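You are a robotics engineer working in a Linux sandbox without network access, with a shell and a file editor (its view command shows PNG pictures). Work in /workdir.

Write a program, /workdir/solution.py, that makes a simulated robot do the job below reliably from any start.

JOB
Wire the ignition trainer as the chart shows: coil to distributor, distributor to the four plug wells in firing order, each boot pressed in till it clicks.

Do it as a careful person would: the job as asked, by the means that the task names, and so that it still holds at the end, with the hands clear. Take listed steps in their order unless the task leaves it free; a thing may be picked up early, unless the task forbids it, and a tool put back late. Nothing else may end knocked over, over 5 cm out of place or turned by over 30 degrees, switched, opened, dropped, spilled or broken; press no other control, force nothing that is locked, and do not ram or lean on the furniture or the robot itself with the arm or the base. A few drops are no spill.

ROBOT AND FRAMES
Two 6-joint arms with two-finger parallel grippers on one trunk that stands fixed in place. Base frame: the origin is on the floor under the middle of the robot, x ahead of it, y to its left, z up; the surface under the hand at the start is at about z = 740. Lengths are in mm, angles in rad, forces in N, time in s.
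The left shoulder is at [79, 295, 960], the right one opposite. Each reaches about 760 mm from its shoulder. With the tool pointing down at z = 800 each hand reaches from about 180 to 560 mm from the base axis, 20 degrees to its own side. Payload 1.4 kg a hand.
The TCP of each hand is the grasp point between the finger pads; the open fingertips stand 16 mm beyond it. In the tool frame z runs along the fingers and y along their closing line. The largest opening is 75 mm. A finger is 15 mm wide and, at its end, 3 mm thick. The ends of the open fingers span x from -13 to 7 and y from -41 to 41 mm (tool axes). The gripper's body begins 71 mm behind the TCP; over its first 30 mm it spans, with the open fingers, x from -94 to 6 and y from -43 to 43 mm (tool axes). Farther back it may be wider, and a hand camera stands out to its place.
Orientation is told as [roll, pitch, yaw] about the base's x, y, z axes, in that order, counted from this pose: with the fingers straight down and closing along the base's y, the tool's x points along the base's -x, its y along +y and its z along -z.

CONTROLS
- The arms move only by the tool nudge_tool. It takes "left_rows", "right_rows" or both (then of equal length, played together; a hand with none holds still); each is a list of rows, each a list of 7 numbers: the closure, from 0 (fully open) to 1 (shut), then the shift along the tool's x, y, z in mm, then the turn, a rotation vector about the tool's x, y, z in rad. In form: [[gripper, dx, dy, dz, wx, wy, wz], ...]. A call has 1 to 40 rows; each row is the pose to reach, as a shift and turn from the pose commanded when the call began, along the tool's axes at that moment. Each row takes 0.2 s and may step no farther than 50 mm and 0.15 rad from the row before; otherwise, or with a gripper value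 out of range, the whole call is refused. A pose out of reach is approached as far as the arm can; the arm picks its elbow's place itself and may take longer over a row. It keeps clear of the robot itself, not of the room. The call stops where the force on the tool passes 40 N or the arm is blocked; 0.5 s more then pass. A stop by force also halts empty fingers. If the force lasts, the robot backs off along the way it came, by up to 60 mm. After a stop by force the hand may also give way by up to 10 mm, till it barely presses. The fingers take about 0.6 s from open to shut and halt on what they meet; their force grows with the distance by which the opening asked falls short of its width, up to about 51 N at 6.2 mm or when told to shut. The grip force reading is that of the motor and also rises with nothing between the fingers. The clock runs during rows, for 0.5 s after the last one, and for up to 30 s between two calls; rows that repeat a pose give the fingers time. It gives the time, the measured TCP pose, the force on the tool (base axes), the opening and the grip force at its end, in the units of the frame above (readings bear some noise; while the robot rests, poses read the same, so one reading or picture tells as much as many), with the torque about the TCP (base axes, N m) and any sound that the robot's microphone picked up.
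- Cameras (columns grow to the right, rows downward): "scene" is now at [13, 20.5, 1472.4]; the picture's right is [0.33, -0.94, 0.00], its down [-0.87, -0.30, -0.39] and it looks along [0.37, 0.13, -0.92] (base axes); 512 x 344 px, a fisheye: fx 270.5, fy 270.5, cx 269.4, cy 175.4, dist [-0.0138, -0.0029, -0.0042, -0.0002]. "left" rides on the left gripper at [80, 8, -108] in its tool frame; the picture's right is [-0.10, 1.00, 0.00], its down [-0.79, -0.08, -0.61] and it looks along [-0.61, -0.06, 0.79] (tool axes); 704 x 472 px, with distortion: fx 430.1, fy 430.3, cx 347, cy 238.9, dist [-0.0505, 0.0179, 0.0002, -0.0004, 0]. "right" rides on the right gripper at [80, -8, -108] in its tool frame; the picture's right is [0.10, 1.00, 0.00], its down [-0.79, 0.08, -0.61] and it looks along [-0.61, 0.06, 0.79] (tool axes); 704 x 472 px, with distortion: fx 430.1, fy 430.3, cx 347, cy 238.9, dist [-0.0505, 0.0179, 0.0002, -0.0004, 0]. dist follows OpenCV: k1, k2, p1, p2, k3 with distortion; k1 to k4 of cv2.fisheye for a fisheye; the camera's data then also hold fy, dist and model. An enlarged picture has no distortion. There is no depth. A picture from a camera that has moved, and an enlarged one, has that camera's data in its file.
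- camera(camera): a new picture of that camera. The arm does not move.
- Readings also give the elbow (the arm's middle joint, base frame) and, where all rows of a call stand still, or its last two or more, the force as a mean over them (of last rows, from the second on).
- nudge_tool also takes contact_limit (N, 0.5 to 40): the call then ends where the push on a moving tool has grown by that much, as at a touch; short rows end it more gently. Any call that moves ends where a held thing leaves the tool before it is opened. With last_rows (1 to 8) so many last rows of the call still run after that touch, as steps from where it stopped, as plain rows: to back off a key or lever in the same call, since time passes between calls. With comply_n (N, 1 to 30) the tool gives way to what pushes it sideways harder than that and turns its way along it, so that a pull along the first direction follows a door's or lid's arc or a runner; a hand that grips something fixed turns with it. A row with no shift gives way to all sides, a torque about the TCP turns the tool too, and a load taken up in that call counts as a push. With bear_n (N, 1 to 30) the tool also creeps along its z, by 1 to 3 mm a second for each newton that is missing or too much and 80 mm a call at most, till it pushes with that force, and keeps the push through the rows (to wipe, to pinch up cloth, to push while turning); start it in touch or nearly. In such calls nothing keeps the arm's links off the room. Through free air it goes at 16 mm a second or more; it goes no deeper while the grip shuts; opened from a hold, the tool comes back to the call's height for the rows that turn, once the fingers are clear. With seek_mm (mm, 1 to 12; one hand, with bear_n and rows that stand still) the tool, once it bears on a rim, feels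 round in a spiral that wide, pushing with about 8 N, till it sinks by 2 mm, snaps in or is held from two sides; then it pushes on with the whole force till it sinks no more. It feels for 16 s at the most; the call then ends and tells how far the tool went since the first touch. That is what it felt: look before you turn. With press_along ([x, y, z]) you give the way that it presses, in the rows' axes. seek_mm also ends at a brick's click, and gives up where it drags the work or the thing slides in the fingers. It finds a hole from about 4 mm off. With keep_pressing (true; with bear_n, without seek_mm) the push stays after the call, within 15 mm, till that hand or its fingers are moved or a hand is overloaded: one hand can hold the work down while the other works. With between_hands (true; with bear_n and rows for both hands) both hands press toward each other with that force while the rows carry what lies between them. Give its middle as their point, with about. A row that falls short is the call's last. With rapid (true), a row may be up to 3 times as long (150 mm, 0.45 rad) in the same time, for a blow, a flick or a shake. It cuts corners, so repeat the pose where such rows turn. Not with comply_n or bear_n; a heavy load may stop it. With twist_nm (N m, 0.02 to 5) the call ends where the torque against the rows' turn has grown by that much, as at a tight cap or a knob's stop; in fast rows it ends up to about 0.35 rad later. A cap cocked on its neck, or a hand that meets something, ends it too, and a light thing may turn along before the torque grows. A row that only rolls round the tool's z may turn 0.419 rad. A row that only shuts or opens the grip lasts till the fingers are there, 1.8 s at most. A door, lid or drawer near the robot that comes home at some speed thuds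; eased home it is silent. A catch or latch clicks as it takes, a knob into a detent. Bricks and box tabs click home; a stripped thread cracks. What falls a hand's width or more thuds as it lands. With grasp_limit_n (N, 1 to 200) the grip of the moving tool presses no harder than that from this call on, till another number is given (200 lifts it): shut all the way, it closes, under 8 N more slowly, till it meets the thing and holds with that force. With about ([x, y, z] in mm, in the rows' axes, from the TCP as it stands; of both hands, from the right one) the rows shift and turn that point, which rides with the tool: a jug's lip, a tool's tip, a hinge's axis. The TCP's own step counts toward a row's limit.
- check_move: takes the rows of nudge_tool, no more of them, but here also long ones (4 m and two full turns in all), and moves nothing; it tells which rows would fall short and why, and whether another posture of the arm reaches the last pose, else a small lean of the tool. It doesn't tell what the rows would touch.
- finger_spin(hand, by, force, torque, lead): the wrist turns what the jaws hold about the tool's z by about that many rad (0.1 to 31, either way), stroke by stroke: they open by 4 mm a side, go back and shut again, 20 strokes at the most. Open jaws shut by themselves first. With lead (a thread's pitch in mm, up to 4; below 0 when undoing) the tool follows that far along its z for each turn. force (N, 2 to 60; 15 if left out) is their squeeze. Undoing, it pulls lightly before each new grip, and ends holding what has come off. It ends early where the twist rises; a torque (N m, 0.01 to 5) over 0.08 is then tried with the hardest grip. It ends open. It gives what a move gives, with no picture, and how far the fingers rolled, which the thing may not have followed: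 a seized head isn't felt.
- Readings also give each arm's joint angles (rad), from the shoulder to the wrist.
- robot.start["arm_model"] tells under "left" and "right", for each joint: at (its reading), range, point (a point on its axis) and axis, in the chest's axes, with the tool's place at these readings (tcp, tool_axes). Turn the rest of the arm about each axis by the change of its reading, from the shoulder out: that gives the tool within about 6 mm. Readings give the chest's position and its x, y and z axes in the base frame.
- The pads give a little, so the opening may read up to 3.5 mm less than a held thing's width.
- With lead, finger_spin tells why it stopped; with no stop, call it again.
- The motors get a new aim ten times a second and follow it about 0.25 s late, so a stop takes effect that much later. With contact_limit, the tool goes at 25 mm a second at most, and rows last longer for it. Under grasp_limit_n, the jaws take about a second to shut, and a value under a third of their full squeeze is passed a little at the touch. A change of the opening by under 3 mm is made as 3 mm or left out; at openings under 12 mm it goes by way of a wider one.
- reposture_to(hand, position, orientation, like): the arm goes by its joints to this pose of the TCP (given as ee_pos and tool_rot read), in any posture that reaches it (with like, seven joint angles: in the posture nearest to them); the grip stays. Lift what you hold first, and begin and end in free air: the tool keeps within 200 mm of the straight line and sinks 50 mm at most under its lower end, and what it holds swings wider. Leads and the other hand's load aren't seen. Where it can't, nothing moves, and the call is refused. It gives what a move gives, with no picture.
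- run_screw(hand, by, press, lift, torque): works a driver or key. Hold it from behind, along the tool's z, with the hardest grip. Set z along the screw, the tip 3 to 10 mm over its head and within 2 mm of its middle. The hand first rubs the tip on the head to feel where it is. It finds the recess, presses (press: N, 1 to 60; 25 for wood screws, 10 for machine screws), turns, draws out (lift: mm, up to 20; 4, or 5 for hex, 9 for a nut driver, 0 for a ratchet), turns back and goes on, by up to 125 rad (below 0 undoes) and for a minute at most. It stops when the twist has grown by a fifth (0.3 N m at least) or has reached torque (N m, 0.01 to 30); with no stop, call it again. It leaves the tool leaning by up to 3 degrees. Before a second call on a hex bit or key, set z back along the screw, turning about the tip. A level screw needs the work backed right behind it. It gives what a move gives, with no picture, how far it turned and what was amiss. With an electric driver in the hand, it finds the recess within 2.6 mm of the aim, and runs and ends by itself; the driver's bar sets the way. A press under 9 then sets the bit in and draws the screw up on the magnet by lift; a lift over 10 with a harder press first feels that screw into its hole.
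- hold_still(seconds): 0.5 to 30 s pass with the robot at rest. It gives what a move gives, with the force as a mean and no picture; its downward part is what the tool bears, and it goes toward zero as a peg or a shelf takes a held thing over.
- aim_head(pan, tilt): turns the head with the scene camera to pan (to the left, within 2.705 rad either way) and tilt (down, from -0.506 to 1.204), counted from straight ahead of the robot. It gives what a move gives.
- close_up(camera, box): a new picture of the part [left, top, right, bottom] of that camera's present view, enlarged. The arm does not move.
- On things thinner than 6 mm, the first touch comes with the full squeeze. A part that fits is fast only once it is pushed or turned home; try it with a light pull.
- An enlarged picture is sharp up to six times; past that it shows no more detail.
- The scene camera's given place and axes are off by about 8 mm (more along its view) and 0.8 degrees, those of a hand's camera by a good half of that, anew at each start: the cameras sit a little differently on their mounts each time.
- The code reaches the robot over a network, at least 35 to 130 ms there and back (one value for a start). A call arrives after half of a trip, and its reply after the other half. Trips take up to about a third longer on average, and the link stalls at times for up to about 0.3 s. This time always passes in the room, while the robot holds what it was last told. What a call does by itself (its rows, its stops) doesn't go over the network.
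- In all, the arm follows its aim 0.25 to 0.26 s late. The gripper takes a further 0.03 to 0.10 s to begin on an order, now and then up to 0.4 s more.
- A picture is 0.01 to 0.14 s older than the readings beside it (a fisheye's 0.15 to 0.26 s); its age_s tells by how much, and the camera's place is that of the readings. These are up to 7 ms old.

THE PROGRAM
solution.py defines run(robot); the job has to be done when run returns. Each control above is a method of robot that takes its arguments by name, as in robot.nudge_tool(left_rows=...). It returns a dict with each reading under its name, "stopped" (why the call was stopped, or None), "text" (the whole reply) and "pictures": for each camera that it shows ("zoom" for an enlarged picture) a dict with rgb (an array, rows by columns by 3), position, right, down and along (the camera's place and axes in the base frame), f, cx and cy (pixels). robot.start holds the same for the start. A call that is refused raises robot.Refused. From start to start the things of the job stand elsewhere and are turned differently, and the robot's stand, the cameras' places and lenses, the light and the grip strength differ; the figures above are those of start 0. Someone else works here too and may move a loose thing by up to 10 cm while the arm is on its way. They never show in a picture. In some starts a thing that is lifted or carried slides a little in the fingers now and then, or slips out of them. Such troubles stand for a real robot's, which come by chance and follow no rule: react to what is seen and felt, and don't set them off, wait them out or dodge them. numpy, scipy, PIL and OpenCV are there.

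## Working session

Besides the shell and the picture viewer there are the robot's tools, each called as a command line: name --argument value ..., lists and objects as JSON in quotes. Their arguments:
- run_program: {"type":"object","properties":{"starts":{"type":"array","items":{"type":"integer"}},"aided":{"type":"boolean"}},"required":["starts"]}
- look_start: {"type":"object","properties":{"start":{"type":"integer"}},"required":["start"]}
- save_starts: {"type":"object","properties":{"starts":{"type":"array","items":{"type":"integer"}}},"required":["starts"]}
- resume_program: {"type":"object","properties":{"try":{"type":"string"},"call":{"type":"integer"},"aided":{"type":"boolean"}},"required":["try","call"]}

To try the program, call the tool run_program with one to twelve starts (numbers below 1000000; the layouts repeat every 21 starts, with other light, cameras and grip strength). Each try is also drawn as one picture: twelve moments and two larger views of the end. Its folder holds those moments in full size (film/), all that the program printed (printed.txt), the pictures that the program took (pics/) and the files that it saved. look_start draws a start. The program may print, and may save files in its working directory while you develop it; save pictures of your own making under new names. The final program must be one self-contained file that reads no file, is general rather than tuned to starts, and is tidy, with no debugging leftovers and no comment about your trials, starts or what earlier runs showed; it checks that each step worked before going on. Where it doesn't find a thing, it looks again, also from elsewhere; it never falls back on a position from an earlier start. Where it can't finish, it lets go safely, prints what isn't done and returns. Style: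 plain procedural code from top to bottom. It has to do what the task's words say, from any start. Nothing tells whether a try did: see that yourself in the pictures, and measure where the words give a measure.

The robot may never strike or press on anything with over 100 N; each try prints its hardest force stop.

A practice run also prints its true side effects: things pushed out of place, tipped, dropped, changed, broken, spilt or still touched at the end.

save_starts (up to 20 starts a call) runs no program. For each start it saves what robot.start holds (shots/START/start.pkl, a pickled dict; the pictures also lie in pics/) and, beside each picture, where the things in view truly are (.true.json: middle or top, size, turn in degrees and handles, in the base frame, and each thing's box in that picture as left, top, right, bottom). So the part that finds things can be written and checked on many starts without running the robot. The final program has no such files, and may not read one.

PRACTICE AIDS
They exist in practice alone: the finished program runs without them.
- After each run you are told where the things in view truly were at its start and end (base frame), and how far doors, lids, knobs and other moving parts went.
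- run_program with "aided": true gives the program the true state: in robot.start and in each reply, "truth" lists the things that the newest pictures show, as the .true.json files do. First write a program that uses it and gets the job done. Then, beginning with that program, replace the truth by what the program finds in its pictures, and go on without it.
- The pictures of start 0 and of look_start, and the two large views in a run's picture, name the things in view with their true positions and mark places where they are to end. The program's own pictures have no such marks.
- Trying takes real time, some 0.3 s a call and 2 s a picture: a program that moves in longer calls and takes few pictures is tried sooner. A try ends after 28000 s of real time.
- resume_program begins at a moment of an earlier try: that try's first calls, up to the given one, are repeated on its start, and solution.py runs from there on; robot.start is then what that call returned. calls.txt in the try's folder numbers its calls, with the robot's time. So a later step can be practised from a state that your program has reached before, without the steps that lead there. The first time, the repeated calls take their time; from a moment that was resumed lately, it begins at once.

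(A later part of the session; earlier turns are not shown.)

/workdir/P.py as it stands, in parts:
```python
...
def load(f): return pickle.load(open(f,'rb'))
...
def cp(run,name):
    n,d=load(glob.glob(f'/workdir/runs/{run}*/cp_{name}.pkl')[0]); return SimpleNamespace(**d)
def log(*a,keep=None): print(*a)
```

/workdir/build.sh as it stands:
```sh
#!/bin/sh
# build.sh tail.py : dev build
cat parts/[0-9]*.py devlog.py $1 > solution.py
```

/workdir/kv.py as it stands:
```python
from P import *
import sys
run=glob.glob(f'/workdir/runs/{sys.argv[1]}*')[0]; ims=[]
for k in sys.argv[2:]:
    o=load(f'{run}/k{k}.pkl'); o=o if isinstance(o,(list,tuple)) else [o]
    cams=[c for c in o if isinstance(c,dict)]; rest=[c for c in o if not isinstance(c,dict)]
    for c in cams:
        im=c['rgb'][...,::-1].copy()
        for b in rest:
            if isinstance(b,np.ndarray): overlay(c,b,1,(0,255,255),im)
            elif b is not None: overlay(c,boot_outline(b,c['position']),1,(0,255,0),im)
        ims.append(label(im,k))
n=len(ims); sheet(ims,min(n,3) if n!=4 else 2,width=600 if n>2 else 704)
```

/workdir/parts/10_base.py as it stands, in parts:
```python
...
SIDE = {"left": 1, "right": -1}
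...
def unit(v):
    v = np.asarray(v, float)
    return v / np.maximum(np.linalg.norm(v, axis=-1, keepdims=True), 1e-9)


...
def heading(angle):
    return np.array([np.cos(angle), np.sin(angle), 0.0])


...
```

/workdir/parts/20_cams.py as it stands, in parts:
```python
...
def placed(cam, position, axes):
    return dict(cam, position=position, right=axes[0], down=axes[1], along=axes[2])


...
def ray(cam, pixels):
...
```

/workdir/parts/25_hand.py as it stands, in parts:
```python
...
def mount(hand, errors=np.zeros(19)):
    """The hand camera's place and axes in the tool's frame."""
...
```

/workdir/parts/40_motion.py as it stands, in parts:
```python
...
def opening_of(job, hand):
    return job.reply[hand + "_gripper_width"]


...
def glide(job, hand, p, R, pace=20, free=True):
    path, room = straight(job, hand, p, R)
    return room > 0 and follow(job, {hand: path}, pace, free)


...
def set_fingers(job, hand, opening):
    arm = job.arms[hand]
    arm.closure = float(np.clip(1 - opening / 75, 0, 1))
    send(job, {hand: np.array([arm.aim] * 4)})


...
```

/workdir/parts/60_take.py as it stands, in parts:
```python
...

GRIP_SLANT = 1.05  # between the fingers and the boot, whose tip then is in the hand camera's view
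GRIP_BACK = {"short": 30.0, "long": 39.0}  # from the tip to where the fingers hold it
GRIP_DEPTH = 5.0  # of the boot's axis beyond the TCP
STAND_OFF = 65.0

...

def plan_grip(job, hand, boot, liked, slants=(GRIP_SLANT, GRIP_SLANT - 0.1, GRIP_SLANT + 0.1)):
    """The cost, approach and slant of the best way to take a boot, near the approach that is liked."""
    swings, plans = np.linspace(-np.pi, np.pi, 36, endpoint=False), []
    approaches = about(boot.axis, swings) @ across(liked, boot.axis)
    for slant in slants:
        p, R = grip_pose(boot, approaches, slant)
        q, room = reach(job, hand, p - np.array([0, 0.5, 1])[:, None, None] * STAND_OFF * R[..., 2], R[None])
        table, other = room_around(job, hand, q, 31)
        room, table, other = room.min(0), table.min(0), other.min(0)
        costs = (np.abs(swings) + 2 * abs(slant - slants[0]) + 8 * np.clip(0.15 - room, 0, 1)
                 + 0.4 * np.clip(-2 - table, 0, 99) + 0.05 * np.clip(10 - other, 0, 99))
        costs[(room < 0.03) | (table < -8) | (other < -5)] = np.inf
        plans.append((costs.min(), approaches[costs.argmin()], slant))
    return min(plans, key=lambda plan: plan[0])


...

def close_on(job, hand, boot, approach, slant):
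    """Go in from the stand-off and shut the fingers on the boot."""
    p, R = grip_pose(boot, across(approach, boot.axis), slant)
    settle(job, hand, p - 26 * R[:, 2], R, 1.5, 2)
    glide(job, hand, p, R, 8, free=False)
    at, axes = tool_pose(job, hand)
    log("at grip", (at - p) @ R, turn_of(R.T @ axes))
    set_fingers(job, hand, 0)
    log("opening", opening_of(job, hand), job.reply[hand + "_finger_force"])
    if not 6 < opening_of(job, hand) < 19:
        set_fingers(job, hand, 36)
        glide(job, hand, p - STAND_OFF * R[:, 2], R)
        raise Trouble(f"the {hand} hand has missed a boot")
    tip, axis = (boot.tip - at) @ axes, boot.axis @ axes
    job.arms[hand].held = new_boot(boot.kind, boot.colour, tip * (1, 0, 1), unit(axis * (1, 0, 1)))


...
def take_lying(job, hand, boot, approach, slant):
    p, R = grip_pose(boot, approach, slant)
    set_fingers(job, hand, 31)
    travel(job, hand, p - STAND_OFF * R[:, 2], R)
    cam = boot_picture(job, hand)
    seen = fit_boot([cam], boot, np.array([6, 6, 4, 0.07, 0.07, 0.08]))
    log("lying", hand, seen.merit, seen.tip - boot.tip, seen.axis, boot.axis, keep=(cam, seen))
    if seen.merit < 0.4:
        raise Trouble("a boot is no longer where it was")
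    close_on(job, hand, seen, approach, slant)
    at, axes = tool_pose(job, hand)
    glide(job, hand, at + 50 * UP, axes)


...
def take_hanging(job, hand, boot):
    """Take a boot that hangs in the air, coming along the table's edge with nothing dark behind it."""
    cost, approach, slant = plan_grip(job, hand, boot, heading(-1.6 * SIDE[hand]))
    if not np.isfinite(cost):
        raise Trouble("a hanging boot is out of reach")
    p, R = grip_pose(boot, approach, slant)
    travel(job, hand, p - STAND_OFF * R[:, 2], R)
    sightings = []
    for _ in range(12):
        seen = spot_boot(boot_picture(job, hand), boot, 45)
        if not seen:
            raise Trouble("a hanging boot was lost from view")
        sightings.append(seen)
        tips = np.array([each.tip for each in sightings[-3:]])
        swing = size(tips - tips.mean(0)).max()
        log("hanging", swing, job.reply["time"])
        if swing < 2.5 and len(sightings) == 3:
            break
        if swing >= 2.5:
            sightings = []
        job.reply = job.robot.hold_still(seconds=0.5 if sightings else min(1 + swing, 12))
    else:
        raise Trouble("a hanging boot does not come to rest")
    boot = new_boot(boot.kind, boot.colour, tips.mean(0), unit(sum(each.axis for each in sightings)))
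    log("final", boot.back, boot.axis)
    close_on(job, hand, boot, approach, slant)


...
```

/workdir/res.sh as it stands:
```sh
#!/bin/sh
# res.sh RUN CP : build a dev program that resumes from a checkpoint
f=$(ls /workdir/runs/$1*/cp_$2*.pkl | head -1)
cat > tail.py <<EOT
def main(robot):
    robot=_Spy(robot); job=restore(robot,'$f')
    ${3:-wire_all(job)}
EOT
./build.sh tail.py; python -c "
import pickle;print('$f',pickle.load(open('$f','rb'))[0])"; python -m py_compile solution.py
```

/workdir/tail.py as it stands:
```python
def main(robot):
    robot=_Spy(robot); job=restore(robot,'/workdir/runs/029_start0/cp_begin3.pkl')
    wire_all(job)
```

```bash
cd /workdir && cat parts/70_plug.py parts/80_job.py devlog.py
```

```text
# ---------------------------------------------------------------- plugging in

# For each socket, in the trainer's frame: the azimuth from which the hand gets at it between the
# other boots, and from how far (mm) it comes in that way.
WAYS_IN = {"coil": (-0.7, 0), "centre": (0.8, 0), "tower 1": (-0.45, 25), "tower 3": (-0.5, 40),
           "tower 4": (-0.7, 95), "tower 2": (0.55, 130),
           "well 1": (0.9, 25), "well 2": (0.9, 70), "well 3": (0.7, 40), "well 4": (0.5, 40)}


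def mouth_of(job, socket):
    return to_world(job.site, SOCKETS[socket])


def way_into(job, socket):
    return heading(WAYS_IN[socket][0] + job.site.yaw)


def plug_pose(job, hand, socket, up, back=0.0, near=0.0):
    """The tool's pose with the boot upright: above the socket, back along the way in, and toward the robot."""
    held, way = job.arms[hand].held, way_into(job, socket)
    R = holding_axes(held, -UP, way)
    return mouth_of(job, socket) + up * UP - back * way - near * job.site.axes[:, 0] - R @ held.tip, R


def carry(job, sockets, up, near):
    """Hold the boots upright before their sockets, so far up and at least so much nearer to the robot."""
    paths = {}
    for hand, socket in sockets.items():
        back = WAYS_IN[socket][1]
        q, room = reach(job, hand, *plug_pose(job, hand, socket, up, back, max(near - back, near / 5)))
        log("carry", hand, room)
        paths[hand] = [q]
    if not follow(job, paths, 20, ease=4):
        raise Trouble("the arms were stopped while carrying a lead")


def sight(job, hand, afresh=False):
    """Measure the held boot in the hand, and the hand against the trainer."""
    arm = job.arms[hand]
    pictures = measure_held(job, hand, afresh)
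    cam, errors, cov, fit = learn_from(hand, pictures, lambda eye: trainer_outline(job.site, eye), arm.errors, arm.cov)
    before = held_boot(job, hand).tip
    if fit > 0.35:
        if afresh:
            arm.errors, arm.cov = errors, cov
        place, axes = mount(hand, arm.errors)
        tip = cam["position"] + axes @ (arm.held.tip - place) @ camera_axes(cam)
        arm.errors[10:13] += tip - held_boot(job, hand).tip
    log("trainer", fit, held_boot(job, hand).tip - before, keep=(placed(pictures[-1], cam["position"], camera_axes(cam)), trainer_outline(job.site, cam["position"]), held_boot(job, hand)))


def tip_slopes(job, hand):
    """How the held boot's tip moves with each joint."""
    p, R, points, axes = chain(hand, posture(job, hand))
    return np.cross(axes, p + R @ job.arms[hand].held.tip - points)


def turn_joints(job, hand, turns, free=True):
    """Turn some joints by a little, while the aims of the others stay as they are."""
    arm, before = job.arms[hand], readings(job, hand)
    count = int(np.abs(turns).max() / 0.012) + 1
    rows = before + arm.slack[:, 0] + np.minimum(np.arange(1, count + 4) / count, 1)[:, None] * turns
    rows[:-1] += arm.slack[:, 1] * np.sign(turns)
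    rows = np.where(turns == 0, arm.aim, rows)
    if send(job, {hand: rows}) and free:
        learn_slack(arm, before, rows, readings(job, hand))


def move_tip(job, hand, height, free=True):
    """Raise or lower the held boot's tip with the shoulder alone."""
    rise = height - held_boot(job, hand).tip[2]
    turn_joints(job, hand, np.eye(6)[1] * rise / tip_slopes(job, hand)[1, 2], free)


def aim_tip(job, hand, spot):
    """Turn the wrist till the shoulder alone can lower the tip onto the spot. Tells by how much it was off."""
    misses = []
    for _ in range(6):
        slopes, tip = tip_slopes(job, hand), held_boot(job, hand).tip
        turns = np.r_[0, 0, 0, np.linalg.solve(slopes[[1, 3, 4]].T, spot - tip)[1:], 0]
        misses.append(size(turns @ slopes))
        turns[np.abs(turns) < 0.0016] = 0
        sinking = max(-turns @ slopes[:, 2], 0)
        if tip[2] - sinking < spot[2] + 2:
            move_tip(job, hand, spot[2] + sinking + 5, tip[2] > spot[2] + 1)
        elif misses[-1] > 0.7:
            turn_joints(job, hand, turns)
        else:
            break
    log("aim", np.array(misses))
    return misses[0]


def wind_up(job, hand, socket, up, force):
    """Aim the upright boot at a height over its socket's mouth, and for a moment wind the joints
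    up so that they push it straight down with this force (or pull it, below zero)."""
    arm = job.arms[hand]
    q = reach(job, hand, *plug_pose(job, hand, socket, up))[0]
    rest = q - misreading(hand, q - misreading(hand, q, arm.errors), arm.errors) + arm.slack[:, 0]
    wound = rest - force * tip_slopes(job, hand)[:, 2] / 1000 / JOINT_STIFFNESS
    rise = np.linspace(arm.aim, wound, 2 + int(abs(force) / 1.5))[1:]
    fall = np.linspace(wound, rest, 3 + int(rows_between(hand, wound, rest, 32)))
    send(job, {hand: np.vstack([rise, wound, fall])})


def pull_out(job, hand, socket):
    """Draw the held boot out of its socket."""
    for force in (4, 10, 16, 22, 28):
        wind_up(job, hand, socket, 8, -force)
        log("pulled", force, held_boot(job, hand).tip - mouth_of(job, socket))
        if held_boot(job, hand).tip[2] > mouth_of(job, socket)[2]:
            job.seated.discard(socket)
            return
    raise Trouble(f"the boot does not come out of {socket}")


def plug(job, hand, socket):
    """Find the socket's bore with the held boot's tip, and press the boot in till it clicks."""
    mouth, way, nose = mouth_of(job, socket), way_into(job, socket), BOOTS[job.arms[hand].held.kind][0]
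    job.arms[hand].socket = socket
    if not glide(job, hand, *plug_pose(job, hand, socket, 22)):
        raise Trouble(f"the {hand} hand does not get to {socket}")
    sight(job, hand, afresh=True); where(job, hand, socket, "above")
    glide(job, hand, *plug_pose(job, hand, socket, 9, -2), 10)
    sight(job, hand, afresh=True); where(job, hand, socket, "hover")
    for beyond in (0, 0, -1.2, 1.2, 0, -2.4, 2.4, -3.8, 3.8):
        settle(job, hand, *plug_pose(job, hand, socket, 6, -1.5 - beyond), 2, 2)
        aim_tip(job, hand, mouth + beyond * way)
        for _ in range(2):
            sight(job, hand); where(job, hand, socket, "low")
            if aim_tip(job, hand, mouth + beyond * way) < 1.5:
                break
        move_tip(job, hand, mouth[2] - 7, free=False)
        sight(job, hand); where(job, hand, socket, "down")
        miss = held_boot(job, hand).tip - mouth
        if miss[2] > -0.8 or size(miss[:2]) > 6:
            move_tip(job, hand, mouth[2] + 7, free=False)
            continue
        job.clicked = False
        for force in (20, 27):
            wind_up(job, hand, socket, -nose, force); where(job, hand, socket, f"F{force}")
            if job.clicked:
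                job.seated.add(socket)
                return
        pull_out(job, hand, socket)
    raise Trouble(f"a boot does not go into {socket}")


def withdraw(job, hand):
    """Take the hand back from the socket at which it is, the way that it came."""
    arm = job.arms[hand]
    if arm.socket:
        socket, arm.socket = arm.socket, None
        if arm.held:
            glide(job, hand, *plug_pose(job, hand, socket, 25))
        p, R = tool_pose(job, hand)
        for distance in np.arange(WAYS_IN[socket][1] + 40, 0, -30):
            if glide(job, hand, p - distance * way_into(job, socket), R):
                break


# ---------------------------------------------------------------- the job

def sockets_of(lead):
    return dict(zip(SIDE, LEADS[lead][1:]))


def kind_for(lead, hand):
    """The kind of boot that this hand plugs in."""
    return ends_of(lead)[1 + (hand == "right")]


def leads_left(job):
    return [lead for lead in LEADS if not job.seated.issuperset(LEADS[lead][1:])]


def clutter(view, boot):
    """How much lies over a boot or where the fingers come down beside it, from 0 to about 1."""
    def share(names, alongs, asides):
        along, aside = np.array(list(itertools.product(alongs, asides)), float).T[:, :, None]
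        pixels = project(view, grip + along * boot.axis + aside * unit(np.cross(UP, boot.axis)))
        return np.max([sample(view[name], pixels[None]) for name in names], 0).mean()

    grip = boot.tip - GRIP_BACK[boot.kind] * boot.axis
    return (2 * share(("red", "blue", "rubber"), np.arange(-16, 13, 2), (-20, -17, -14, 14, 17, 20))
            + 2 * share(("red", "blue"), np.arange(-10, 26, 2), (-6, 0, 6)))


def pick_up(job, lead, view, boots):
    """Take from the table the end of the lead that is surest and lies freest.

    Gives the hand, and whether that is the hand and the grip with which the end can be plugged in."""
    options = []
    for boot, hand, square in itertools.product(boots, SIDE, (False, True)):
        if boot.odds[lead] > 0.05:
            cost, *grip = plan_grip(job, hand, boot, -UP, *[(np.pi / 2, -np.pi / 2)] * square)
            usable = boot.kind == kind_for(lead, hand) and not square
            cost += (6 * clutter(view, boot) - 4 * np.log(boot.odds[lead] * boot.merit) + 7 * (not usable)
                     + 3 * sum(size(place - boot.tip) < 12 for place in job.tried))
            if np.isfinite(cost) and not square: log("option", hand, boot.kind, boot.tip, cost, boot.odds[lead], boot.merit, clutter(view, boot))
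            options.append((cost, hand, boot, grip, usable))
    options = [option for option in options if np.isfinite(option[0])]
    if not options:
        raise Trouble(f"no end of {lead} was found within reach")
    _, hand, boot, grip, usable = min(options, key=lambda option: option[0])
    job.tried.append(boot.tip)
    take_lying(job, hand, boot, *grip)
    return hand, usable


def put_down(job, lead, hand):
    owner = hand if job.arms[hand].held.kind == kind_for(lead, hand) else OTHER[hand]
    park(job, OTHER[hand])
    lay_down(job, hand, LEADS[lead][0], owner)


def take_first_end(job, lead):
    """Pick the lead up, unless a shorter one, which may lie on it, has to be laid aside first."""
    view, boots = survey(job, leads_left(job))
    for other in leads_left(job):
        if (LEADS[other][0] < LEADS[lead][0] and other not in job.moved
                and not any(boot.alone and boot.odds[other] > 0.7 for boot in boots)):
            job.in_hand = other
            put_down(job, other, pick_up(job, other, view, boots)[0])
            job.moved.add(other)
            return
    job.in_hand = lead
    hand, usable = pick_up(job, lead, view, boots)
    job.sound = usable


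def take_other_end(job, lead, holder):
    """Hold the lead up by one end, and take the end that hangs down with the free hand."""
    hand, length, place = OTHER[holder], LEADS[lead][0], np.array([320, 0, 870.0])
    set_fingers(job, hand, 65)
    park(job, hand)
    axis = hoist(job, holder, length, place)
    job.sound = False
    if not well_held(job, holder):
        raise Trouble(f"the {holder} hand holds its boot badly")
    look_at(job, hand, place + 25 * axis, SIDE[holder] * 1.65, 260)
    kind = kind_for(lead, hand)
    for wait in (5, 3, 3):
        job.reply = job.robot.hold_still(seconds=wait)
        boot = spot_boot(boot_picture(job, hand), new_boot(kind, ends_of(lead)[0], place + BOOTS[kind][2] * axis, axis), 80)
        if boot and abs(boot.back[2] - place[2]) < 50:
            break
    else:
        raise Trouble(f"no boot hangs where the free end of {lead} should")
    job.sound = True
    take_hanging(job, hand, boot)
    if not well_held(job, hand):
        let_go(job, hand, STAND_OFF)
        raise Trouble(f"the {hand} hand has taken its boot badly")


def wire(job, lead):
    """Plug in the ends of the lead that the hands hold, and let go when both are in."""
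    sockets = {hand: socket for hand, socket in sockets_of(lead).items() if socket not in job.seated}
    carry(job, sockets, 55, 110)
    for hand in sockets:
        if not well_held(job, hand):
            carry(job, sockets, -10, 150)
            let_go(job, hand)
            raise Trouble(f"a boot has slid in the {hand} hand")
    checkpoint(job, "front" + lead[-1])
    carry(job, sockets, 28, 0)
    log(keep=scene_picture(job, mouth_of(job, "well 1") + 60 * UP, 110))
    for hand, socket in sockets.items():
        plug(job, hand, socket)
    log(keep=scene_picture(job, mouth_of(job, "well 1") + 60 * UP, 110))
    for hand in SIDE:
        let_go(job, hand)
        withdraw(job, hand)


def unplug(job, hand, socket):
    """Take a seated boot out again, to lift the lead whose other end has been lost."""
    arm = job.arms[hand]
    if not arm.held:
        boot = new_boot("short", "red", mouth_of(job, socket) - BOOTS["short"][0] * UP, -UP)
        p, R = grip_pose(boot, way_into(job, socket), GRIP_SLANT)
        set_fingers(job, hand, 28)
        travel(job, hand, p - STAND_OFF * R[:, 2] - WAYS_IN[socket][1] * way_into(job, socket), R)
        glide(job, hand, p - STAND_OFF * R[:, 2], R)
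        arm.socket = socket
        close_on(job, hand, boot, way_into(job, socket), GRIP_SLANT)
    pull_out(job, hand, socket)


def advance(job, lead):
    """Take the next step with this lead, by what the hands hold and what is plugged in."""
    sockets, holders = sockets_of(lead), [hand for hand in SIDE if job.arms[hand].held]
    log("STEP", lead, holders, job.reply["time"])
    for hand in SIDE:
        if not (hand in holders and sockets[hand] in job.seated):
            withdraw(job, hand)
    if all(hand in holders or sockets[hand] in job.seated for hand in SIDE):
        wire(job, lead)
    elif sockets["left"] in job.seated:
        unplug(job, "left", sockets["left"])
    elif not holders:
        checkpoint(job, "begin" + lead[-1] + str(_N[0]))
        take_first_end(job, lead)
    elif job.in_hand == lead and job.sound:
        take_other_end(job, lead, holders[0])
    else:
        put_down(job, job.in_hand, holders[0])


def work(job):
    find_trainer(job)
    for hand in SIDE:
        calibrate(job, hand)
    checkpoint(job, "cal")


def wire_all(job, patience=3):
    setbacks = dict.fromkeys(LEADS, 0)
    while leads_left(job):
        lead = leads_left(job)[0]
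        try:
            advance(job, lead)
        except Trouble as trouble:
            log("TROUBLE", trouble, keep=scene_picture(job))
            setbacks[lead] += 1
            if setbacks[lead] > patience:
                raise
    for hand in SIDE:
        park(job, hand)


import sys as _sys, pickle as _pickle, time as _time
_sys.path.insert(0,'/workdir')
np.set_printoptions(precision=2,suppress=True,linewidth=200)
_LOG=open('log.txt','w'); _N=[0]; _JOB=[None]
def _strip(o):
    if isinstance(o,dict): return {k:_strip(v) for k,v in o.items() if k not in('smooth','tones')}
    if isinstance(o,(list,tuple)): return [_strip(v) for v in o]
    return o
def log(*a,keep=None):
    tag=''
    if keep is not None:
        tag=f'[k{len(_KEPT)}]'; _pickle.dump(_strip(keep),open(f'k{len(_KEPT)}.pkl','wb')); _KEPT.append(0)
    print(f'{_N[0]:4d}',*[round(float(v),2) if isinstance(v,(float,np.floating)) else v for v in a],tag,file=_LOG,flush=True)
_KEPT=[]
class _Spy:
    def __init__(s,r): s._r=r; s.start=r.start; s.Refused=r.Refused
    def __getattr__(s,n):
        def f(**k):
            _N[0]+=1; r=getattr(s._r,n)(**k)
            if 'left_ee_pos' in r:
                ex=[l for l in r['text'].split('\n') if not l.startswith(('left_','right_','chest','head','time','left joints allow','right joints allow'))]
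                if ex or r['stopped']: log('  !',n,r['stopped'],ex)
            return r
        return f
def checkpoint(job,name):
    d={k:v for k,v in vars(job).items() if k!='robot'}; _pickle.dump((_N[0],_strip(d)),open(f'cp_{name}.pkl','wb')); log('CHECKPOINT',name)
def restore(robot,path):
    n,d=_pickle.load(open(path,'rb')); _N[0]=n; j=new_job(robot); d.pop('reply')
    for h in SIDE: d['arms'][h]=SimpleNamespace(**{**vars(j.arms[h]),**vars(d['arms'][h])})
    vars(j).update(d); j.seated=set(j.seated); return j
def run(robot):
    import traceback
    try: main(robot)
    except Exception: log(traceback.format_exc()[-900:]); print('EXCEPTION')
def truth(job,pat='boot',cam='scene'):
    r=job.robot.camera(camera=cam); T=r.get('truth') or []
    T=T.get('things',T) if isinstance(T,dict) else T
    return [t for t in T if pat in t['name']]
def where(job,hand,socket,tag):
    b=held_boot(job,hand); way=way_into(job,socket); d=b.tip-mouth_of(job,socket)
    log(' ',socket,tag,np.array([d@way,d@np.cross(UP,way),d[2]]),'tilt',np.degrees([b.axis@way,b.axis@np.cross(UP,way)]),job.reply['time'])
```

```bash
cd /workdir && python kv.py 030 8 9 14 15 && ls runs/030_start0 | head -60; ls runs/030_start0/film
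```

```text
calls.txt
cp_begin3184.pkl
cp_begin3203.pkl
film
film.png
k0.pkl
k1.pkl
k10.pkl
k11.pkl
k12.pkl
k13.pkl
k14.pkl
k15.pkl
k16.pkl
k17.pkl
k18.pkl
k19.pkl
k2.pkl
k20.pkl
k21.pkl
k22.pkl
k23.pkl
k24.pkl
k25.pkl
k26.pkl
k27.pkl
k3.pkl
k4.pkl
k5.pkl
k6.pkl
k7.pkl
k8.pkl
k9.pkl
log.txt
pics
printed.txt
solution.py
00_67s.png
01_86s.png
02_118s.png
03_146s.png
04_183s.png
05_219s.png
06_278s.png
07_327s.png
08_394s.png
09_453s.png
10_544s.png
11_589s.png
```

View /workdir/v/m.png

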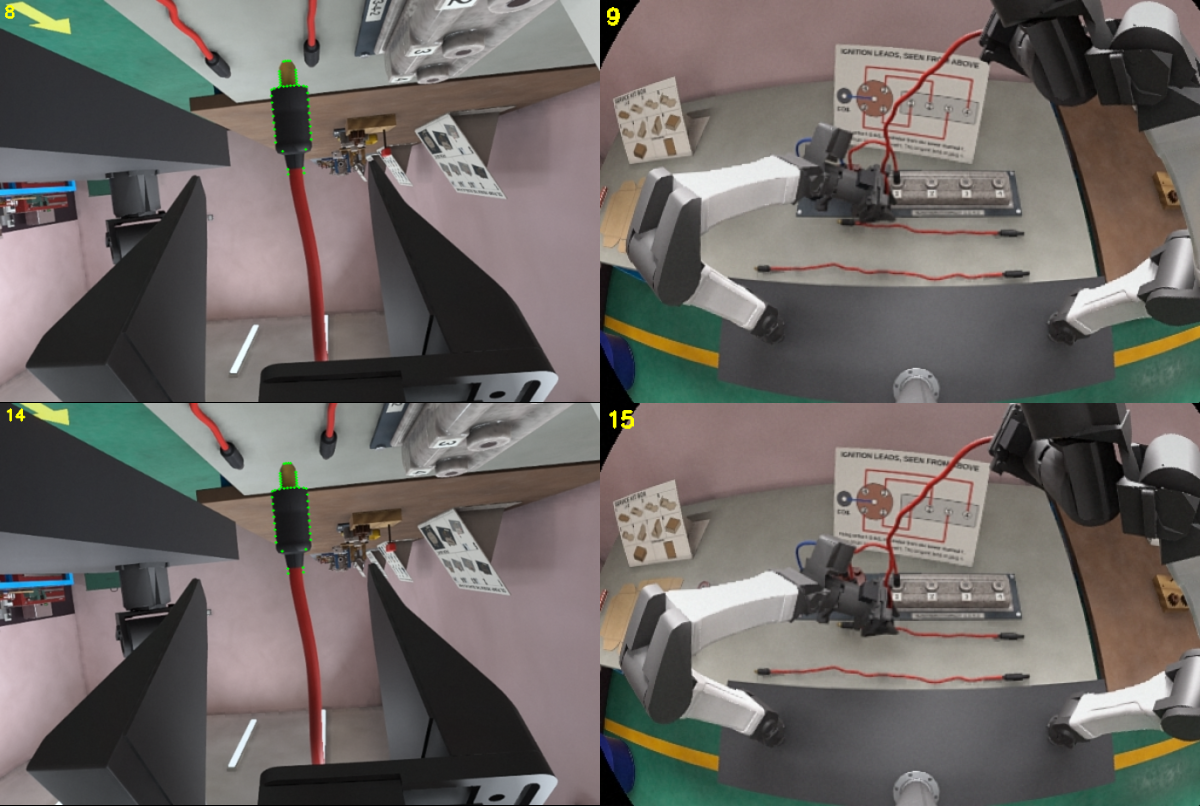

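```bash
cd /workdir && python -c "
import cv2
for f in ['09_453s','11_589s']:
    print(cv2.imread('runs/030_start0/film/'+f+'.png').shape)
" ; python mont.py v/m.png 2 800 runs/030_start0/film/09_453s.png runs/030_start0/film/11_589s.png 2>&1 | tail -1; cat mont.py; sed -n '228,236p' runs/030_start0/calls.txt | cut -c1-200
```

```text
(400, 640, 3)
(400, 640, 3)
import sys,cv2,numpy as np
# usage: mont.py out cols width files...
out,cols,w=sys.argv[1],int(sys.argv[2]),int(sys.argv[3])
ims=[]
for f in sys.argv[4:]:
    im=cv2.imread(f)
    im=cv2.resize(im,(w,int(im.shape[0]*w/im.shape[1])),interpolation=cv2.INTER_AREA)
    cv2.putText(im,f.split('/')[-1][:-4],(4,16),0,0.5,(0,255,255),1)
    ims.append(im)
H=max(i.shape[0] for i in ims)
ims=[np.pad(i,((0,H-i.shape[0]),(0,0),(0,0))) for i in ims]
while len(ims)%cols: ims.append(ims[0]*0)
cv2.imwrite(out,np.vstack([np.hstack(ims[i:i+cols]) for i in range(0,len(ims),cols)]))
228 443.6 s hold_still
229 443.6 s camera
230 446.0 s nudge_tool
231 448.0 s nudge_tool
232 449.6 s nudge_tool
233 450.9 s nudge_tool
234 453.1 s nudge_tool
235 453.1 s camera
236 454.7 s nudge_tool
```

View /workdir/runs/030_start0/film/11_589s.png

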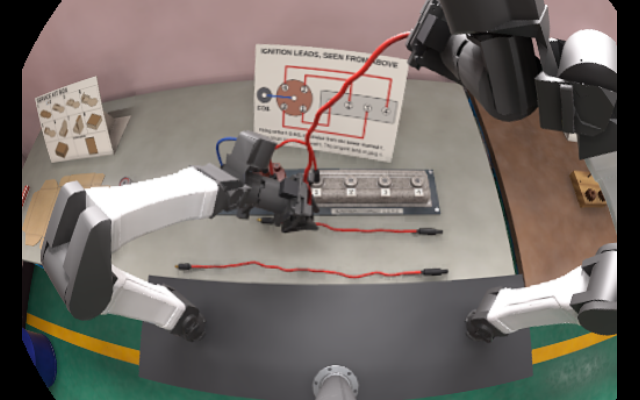

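```bash
cd /workdir && cat > solution.py <<'EOT'
import cv2, numpy as np
def run(robot):
    ims=[]
    def pic():
        r=robot.camera(camera='left'); ims.append(cv2.resize(r['pictures']['left']['rgb'][...,::-1],(528,354)))
        print(r.get('left_gripper_width'))
    pic()
    for c in (0.4,0.6,1.0):
        r=robot.nudge_tool(left_rows=[[c,0,0,0,0,0,0]]*4); print(r['left_gripper_width'],r['left_finger_force']); pic()
    cv2.imwrite('seq.png',np.vstack([np.hstack(ims[:2]),np.hstack(ims[2:])]))
EOT
```

```text
(no output)
```

resume_program --try "030_start0" --call 231

```text
start 0: the program ran to its end; ended at 452 s after 7 calls; force stops 0; side effects: ig three b is still touched; ig three lead is still touched; picture: runs/031_start0/film.png
truly, at the start (base frame, mm): blue coil lead middle [303.0, 210.0, 745.0]; short boot middle [275.0, 355.0, 749.0], turned 11.0 degrees; short boot middle [331.0, 65.0, 749.0], turned -170.0 degrees; shortest red lead middle [343.0, -200.0, 745.0]; short boot middle [338.0, -33.0, 749.0], turned 3.0 degrees; long boot middle [350.0, -378.0, 749.0], turned -178.0 degrees; short red lead middle [272.0, 0.0, 747.0]; short boot middle [202.0, 198.0, 749.0], turned 13.0 degrees; long boot middle [298.0, -220.0, 749.0], turned -180.0 degrees; long red lead middle [251.0, -10.0, 744.0]; short boot middle [246.0, 262.0, 749.0], turned 2.0 degrees; long boot middle [255.0, -293.0, 749.0], turned -179.0 degrees; longest red lead middle [216.0, 82.0, 744.0]; short boot middle [220.0, 404.0, 749.0], turned 144.0 degrees; long boot middle [212.0, -251.0, 749.0], turned -1.0 degrees; wiring chart middle [676.0, 24.0, 873.0], turned -102.0 degrees
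truly, at the end (base frame, mm): blue coil lead middle [447.0, 228.0, 935.0]; shortest red lead middle [436.0, 95.0, 924.0]; short red lead middle [324.0, -27.0, 745.0]; short boot middle [326.0, 185.0, 749.0], turned 178.0 degrees; long boot middle [319.0, -250.0, 749.0], turned 178.0 degrees; long red lead middle [335.0, -30.0, 1118.0]; short boot middle [308.0, 2.0, 856.0], turned -27.0 degrees; long boot middle [360.0, -177.0, 1273.0], turned -158.0 degrees; longest red lead middle [222.0, 82.0, 744.0]; short boot middle [219.0, 403.0, 749.0], turned 180.0 degrees; long boot middle [212.0, -251.0, 749.0], turned 174.0 degrees; wiring chart middle [676.0, 24.0, 873.0], turned -102.0 degrees
None
45.2 0.0
None
35.4 44.3
None
35.0 43.5
None
```

View /workdir/runs/031_start0/seq.png

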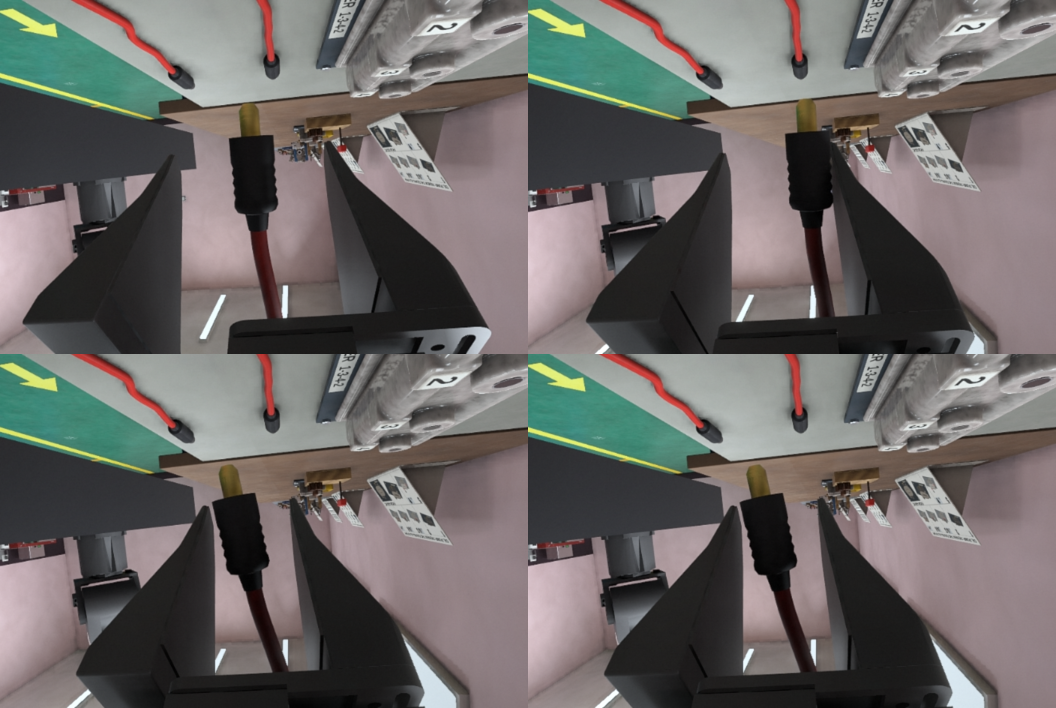

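```bash
cd /workdir && ls runs/031_start0/pics; cat > s23.py <<'EOT'
from P import *
import json
job=cp('030','begin3203'); 
arm=job.arms['left'] if hasattr(job,'arms') else job['arms']['left']
fs=sorted(glob.glob('runs/031_start0/pics/*left.png'))
for f in (fs[-4],fs[-1]):
    d=json.load(open(f[:-4]+'.json')); im=cv2.imread(f)[...,::-1].astype(float)
    cam=dict(d,rgb=im); 
    cam=placed(cam,*mount('left',arm.errors))
    print(f,{k:v for k,v in d.items() if k in('f','cx','cy')})
    red=(np.log(im[...,0]+10)-np.log(im[...,1]+10))>0.45
    for row in range(310,440,12):
        xs=np.flatnonzero(red[row,300:400])+300
        if len(xs)<5: continue
        a,b=ray(cam,[[xs[0]-.5,row],[xs[-1]+.5,row]])
        ang=np.arccos(a@b); m=unit(a+b)
        print(row,len(xs),[ (cam['position']+m*r/np.sin(ang/2)).round(0) for r in (3.5,4)])
im=cv2.imread(fs[-1]); cv2.imwrite('v/m.png',cv2.resize(np.clip(im[250:,100:620].astype(float)**0.6*9.2,0,255).astype(np.uint8),None,fx=2,fy=2))
EOT
python s23.py
```

```text
273_left.json
273_left.png
275_left.json
275_left.png
277_left.json
277_left.png
279_left.json
279_left.png
runs/031_start0/pics/273_left.png {'f': 430.1, 'cx': 347.0, 'cy': 238.9}
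310 20 [array([-31.,   1.,   1.]), array([-47.,  -1.,  15.])]
322 20 [array([-34.,   1.,  -2.]), array([-50.,  -1.,  12.])]
334 20 [array([-37.,   1.,  -5.]), array([-54.,  -1.,   9.])]
346 19 [array([-47.,   1.,  -2.]), array([-65.,  -1.,  12.])]
358 19 [array([-51.,   2.,  -5.]), array([-69.,   0.,   9.])]
370 19 [array([-54.,   3.,  -8.]), array([-73.,   1.,   6.])]
382 18 [array([-65.,   3.,  -5.]), array([-86.,   1.,   9.])]
394 14 [array([-78.,   3.,  -3.]), array([-100.,    1.,   12.])]
406 11 [array([-170.,   -4.,   47.]), array([-205.,   -6.,   69.])]
418 10 [array([-201.,   -5.,   57.]), array([-241.,   -7.,   80.])]
runs/031_start0/pics/279_left.png {'f': 430.1, 'cx': 347.0, 'cy': 238.9}
322 20 [array([-34.,  -1.,  -2.]), array([-50.,  -3.,  12.])]
334 19 [array([-43.,  -1.,   1.]), array([-61.,  -3.,  15.])]
346 17 [array([-62.,  -1.,  10.]), array([-82.,  -3.,  26.])]
358 17 [array([-66.,   0.,   7.]), array([-87.,  -2.,  22.])]
370 17 [array([-62.,   2.,  -2.]), array([-82.,   1.,  12.])]
382 9 [array([-210.,   -9.,   93.]), array([-252.,  -12.,  121.])]
394 6 [array([-367.,  -15.,  182.]), array([-431.,  -19.,  223.])]
```

View /workdir/v/m.png

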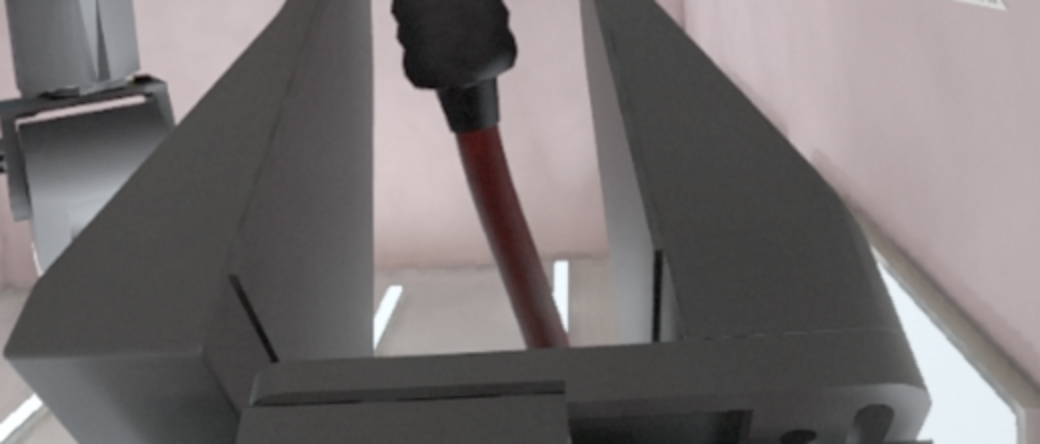

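```bash
cd /workdir && grep -h "held\|grip\|STEP" runs/029_start0/log.txt | grep -v "^ *[0-9]* held.* [0-9.]*  *$" | cut -c1-130 | head -50; python kv.py 030 4 10
```

```text
  30 STEP coil lead [] 72.1 
  43 at grip [ 2.25  1.37 -8.24] [-0.    0.01  0.02] 
  45 STEP coil lead ['left'] 95.6 
  49 held left 0.97 [24.15 -0.09 26.46] 55.31 -0.01 0.35 10.5 [k2]
  62 at grip [0.22 0.38 0.44] [-0. -0. -0.] 
  63 STEP coil lead ['left', 'right'] 140.0 
  66 held left 0.95 [24.46 -0.03 25.91] 56.68 -0.0 0.35 10.2 [k7]
  68 held right 0.83 [24.23  0.44 17.08] 56.26 0.0 0.36 10.5 [k8]
  73 held left 0.8 [24.5  -0.03 25.86] 56.8 -0.0 0.02 16.0 [k10]
  76 held left 0.91 [24.34 -0.07 26.01] 56.74 -0.0 0.0 16.3 [k12]
  88 held right 0.92 [24.5   0.39 16.34] 55.72 0.0 0.01 16.7 [k16]
  91 held right 0.92 [24.51  0.45 16.33] 55.7 0.0 0.01 16.7 [k18]
 108 STEP lead 1 [] 199.8 
 121 at grip [ 0.58 -0.51 -3.49] [ 0.    0.01 -0.01] 
 123 STEP lead 1 ['right'] 235.2 
 127 held right 0.93 [31.39  0.43 31.35] 54.99 0.0 0.35 10.5 [k24]
 139 at grip [ 1.14 -0.15 -0.05] [ 0.  0. -0.] 
 140 STEP lead 1 ['left', 'right'] 278.0 
 143 held left 0.93 [24.27  0.03 17.13] 53.95 0.01 0.34 10.5 [k29]
 145 held right 0.66 [31.33  0.17 31.93] 56.35 -0.01 0.35 10.5 [k30]
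 150 held left 0.84 [24.01 -0.09 17.74] 54.53 0.0 0.03 16.0 [k32]
 153 held left 0.85 [24.36 -0.   17.04] 54.11 -0.0 0.01 16.3 [k34]
 165 held right 0.92 [31.44  0.48 31.36] 55.6 0.01 0.01 16.7 [k38]
 168 held right 0.93 [31.46  0.42 31.22] 55.58 0.01 0.01 16.7 [k40]
 184 STEP lead 3 [] 337.1 
 196 at grip [ -1.61   1.59 -17.09] [ 0.01 -0.02  0.03] 
 198 STEP lead 3 ['left'] 369.5 
 203 held left 0.65 [25.82 -1.84 43.16] 61.37 -0.02 0.49 10.2 [k46]
```

View /workdir/v/m.png

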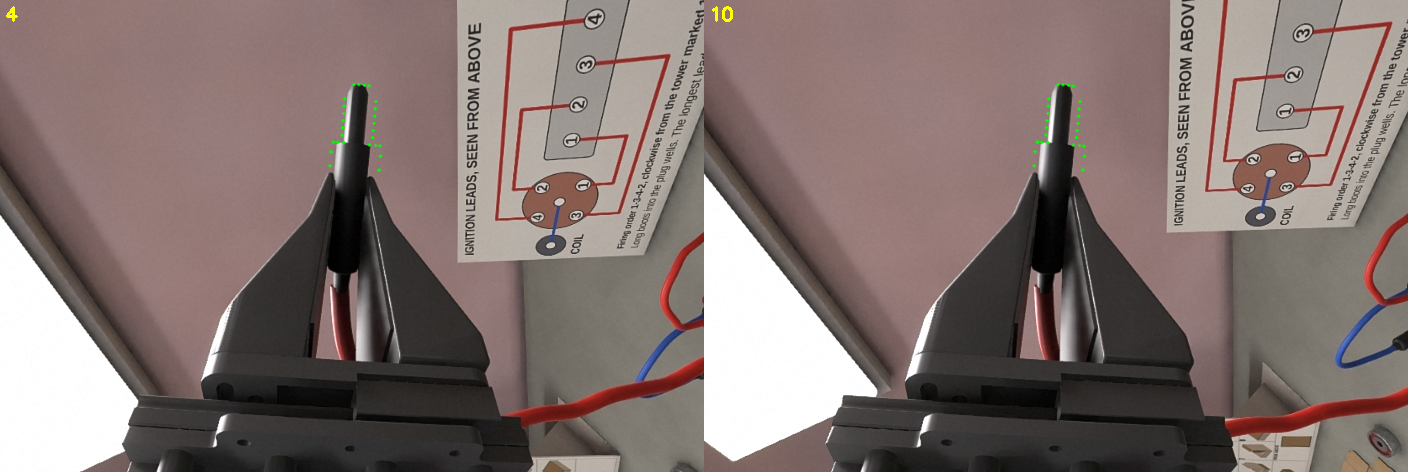

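```bash
cd /workdir && python - <<'EOT'
import re
p='parts/60_take.py'; s=open(p).read()
s=s.replace('''GRIP_SLANT = 1.05  # between the fingers and the boot, whose tip then is in the hand camera's view
GRIP_BACK = {"short": 30.0, "long": 39.0}  # from the tip to where the fingers hold it
GRIP_DEPTH = 5.0  # of the boot's axis beyond the TCP
''','''# The angle between the fingers and a boot. Its tip then is in the hand camera's view, and its cord
# passes the fingers' slides.
GRIP_SLANT, HANGING_SLANT = 1.07, 1.17
GRIP_BACK = {"short": 30.0, "long": 39.0}  # from the tip to where the fingers hold it
GRIP_DEPTH = 9.0  # of the boot's axis beyond the TCP
''')
s=s.replace('''def plan_grip(job, hand, boot, liked, slants=(GRIP_SLANT, GRIP_SLANT - 0.1, GRIP_SLANT + 0.1)):''','''def plan_grip(job, hand, boot, liked, slants=(GRIP_SLANT, GRIP_SLANT + 0.1, GRIP_SLANT - 0.07)):''')
s=s.replace("0.4 * np.clip(-2 - table, 0, 99)","0.4 * np.clip(1 - table, 0, 99)").replace("(table < -8)","(table < -5)")
s=s.replace('''def close_on(job, hand, boot, approach, slant):
    """Go in from the stand-off and shut the fingers on the boot."""''','''def close_on(job, hand, boot, approach, slant, deeper=0.0):
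    """Go in from the stand-off and shut the fingers on the boot."""''')
s=s.replace("glide(job, hand, p, R, 8, free=False)\n    at, axes","glide(job, hand, p + deeper * R[:, 2], R, 8, free=False)\n    at, axes")
s=s.replace("close_on(job, hand, seen, approach, slant)","close_on(job, hand, seen, approach, slant, deeper=4)")
s=s.replace("plan_grip(job, hand, boot, heading(-1.6 * SIDE[hand]))","plan_grip(job, hand, boot, heading(-1.6 * SIDE[hand]), (HANGING_SLANT,))")
s=s.replace('''        set_fingers(job, hand, 36)
''','''        set_fingers(job, hand, opening_of(job, hand) + 30)
''')
open(p,'w').write(s)
EOT
./res.sh 030 begin3203
```

```text
/workdir/runs/030_start0/cp_begin3203.pkl 203
```

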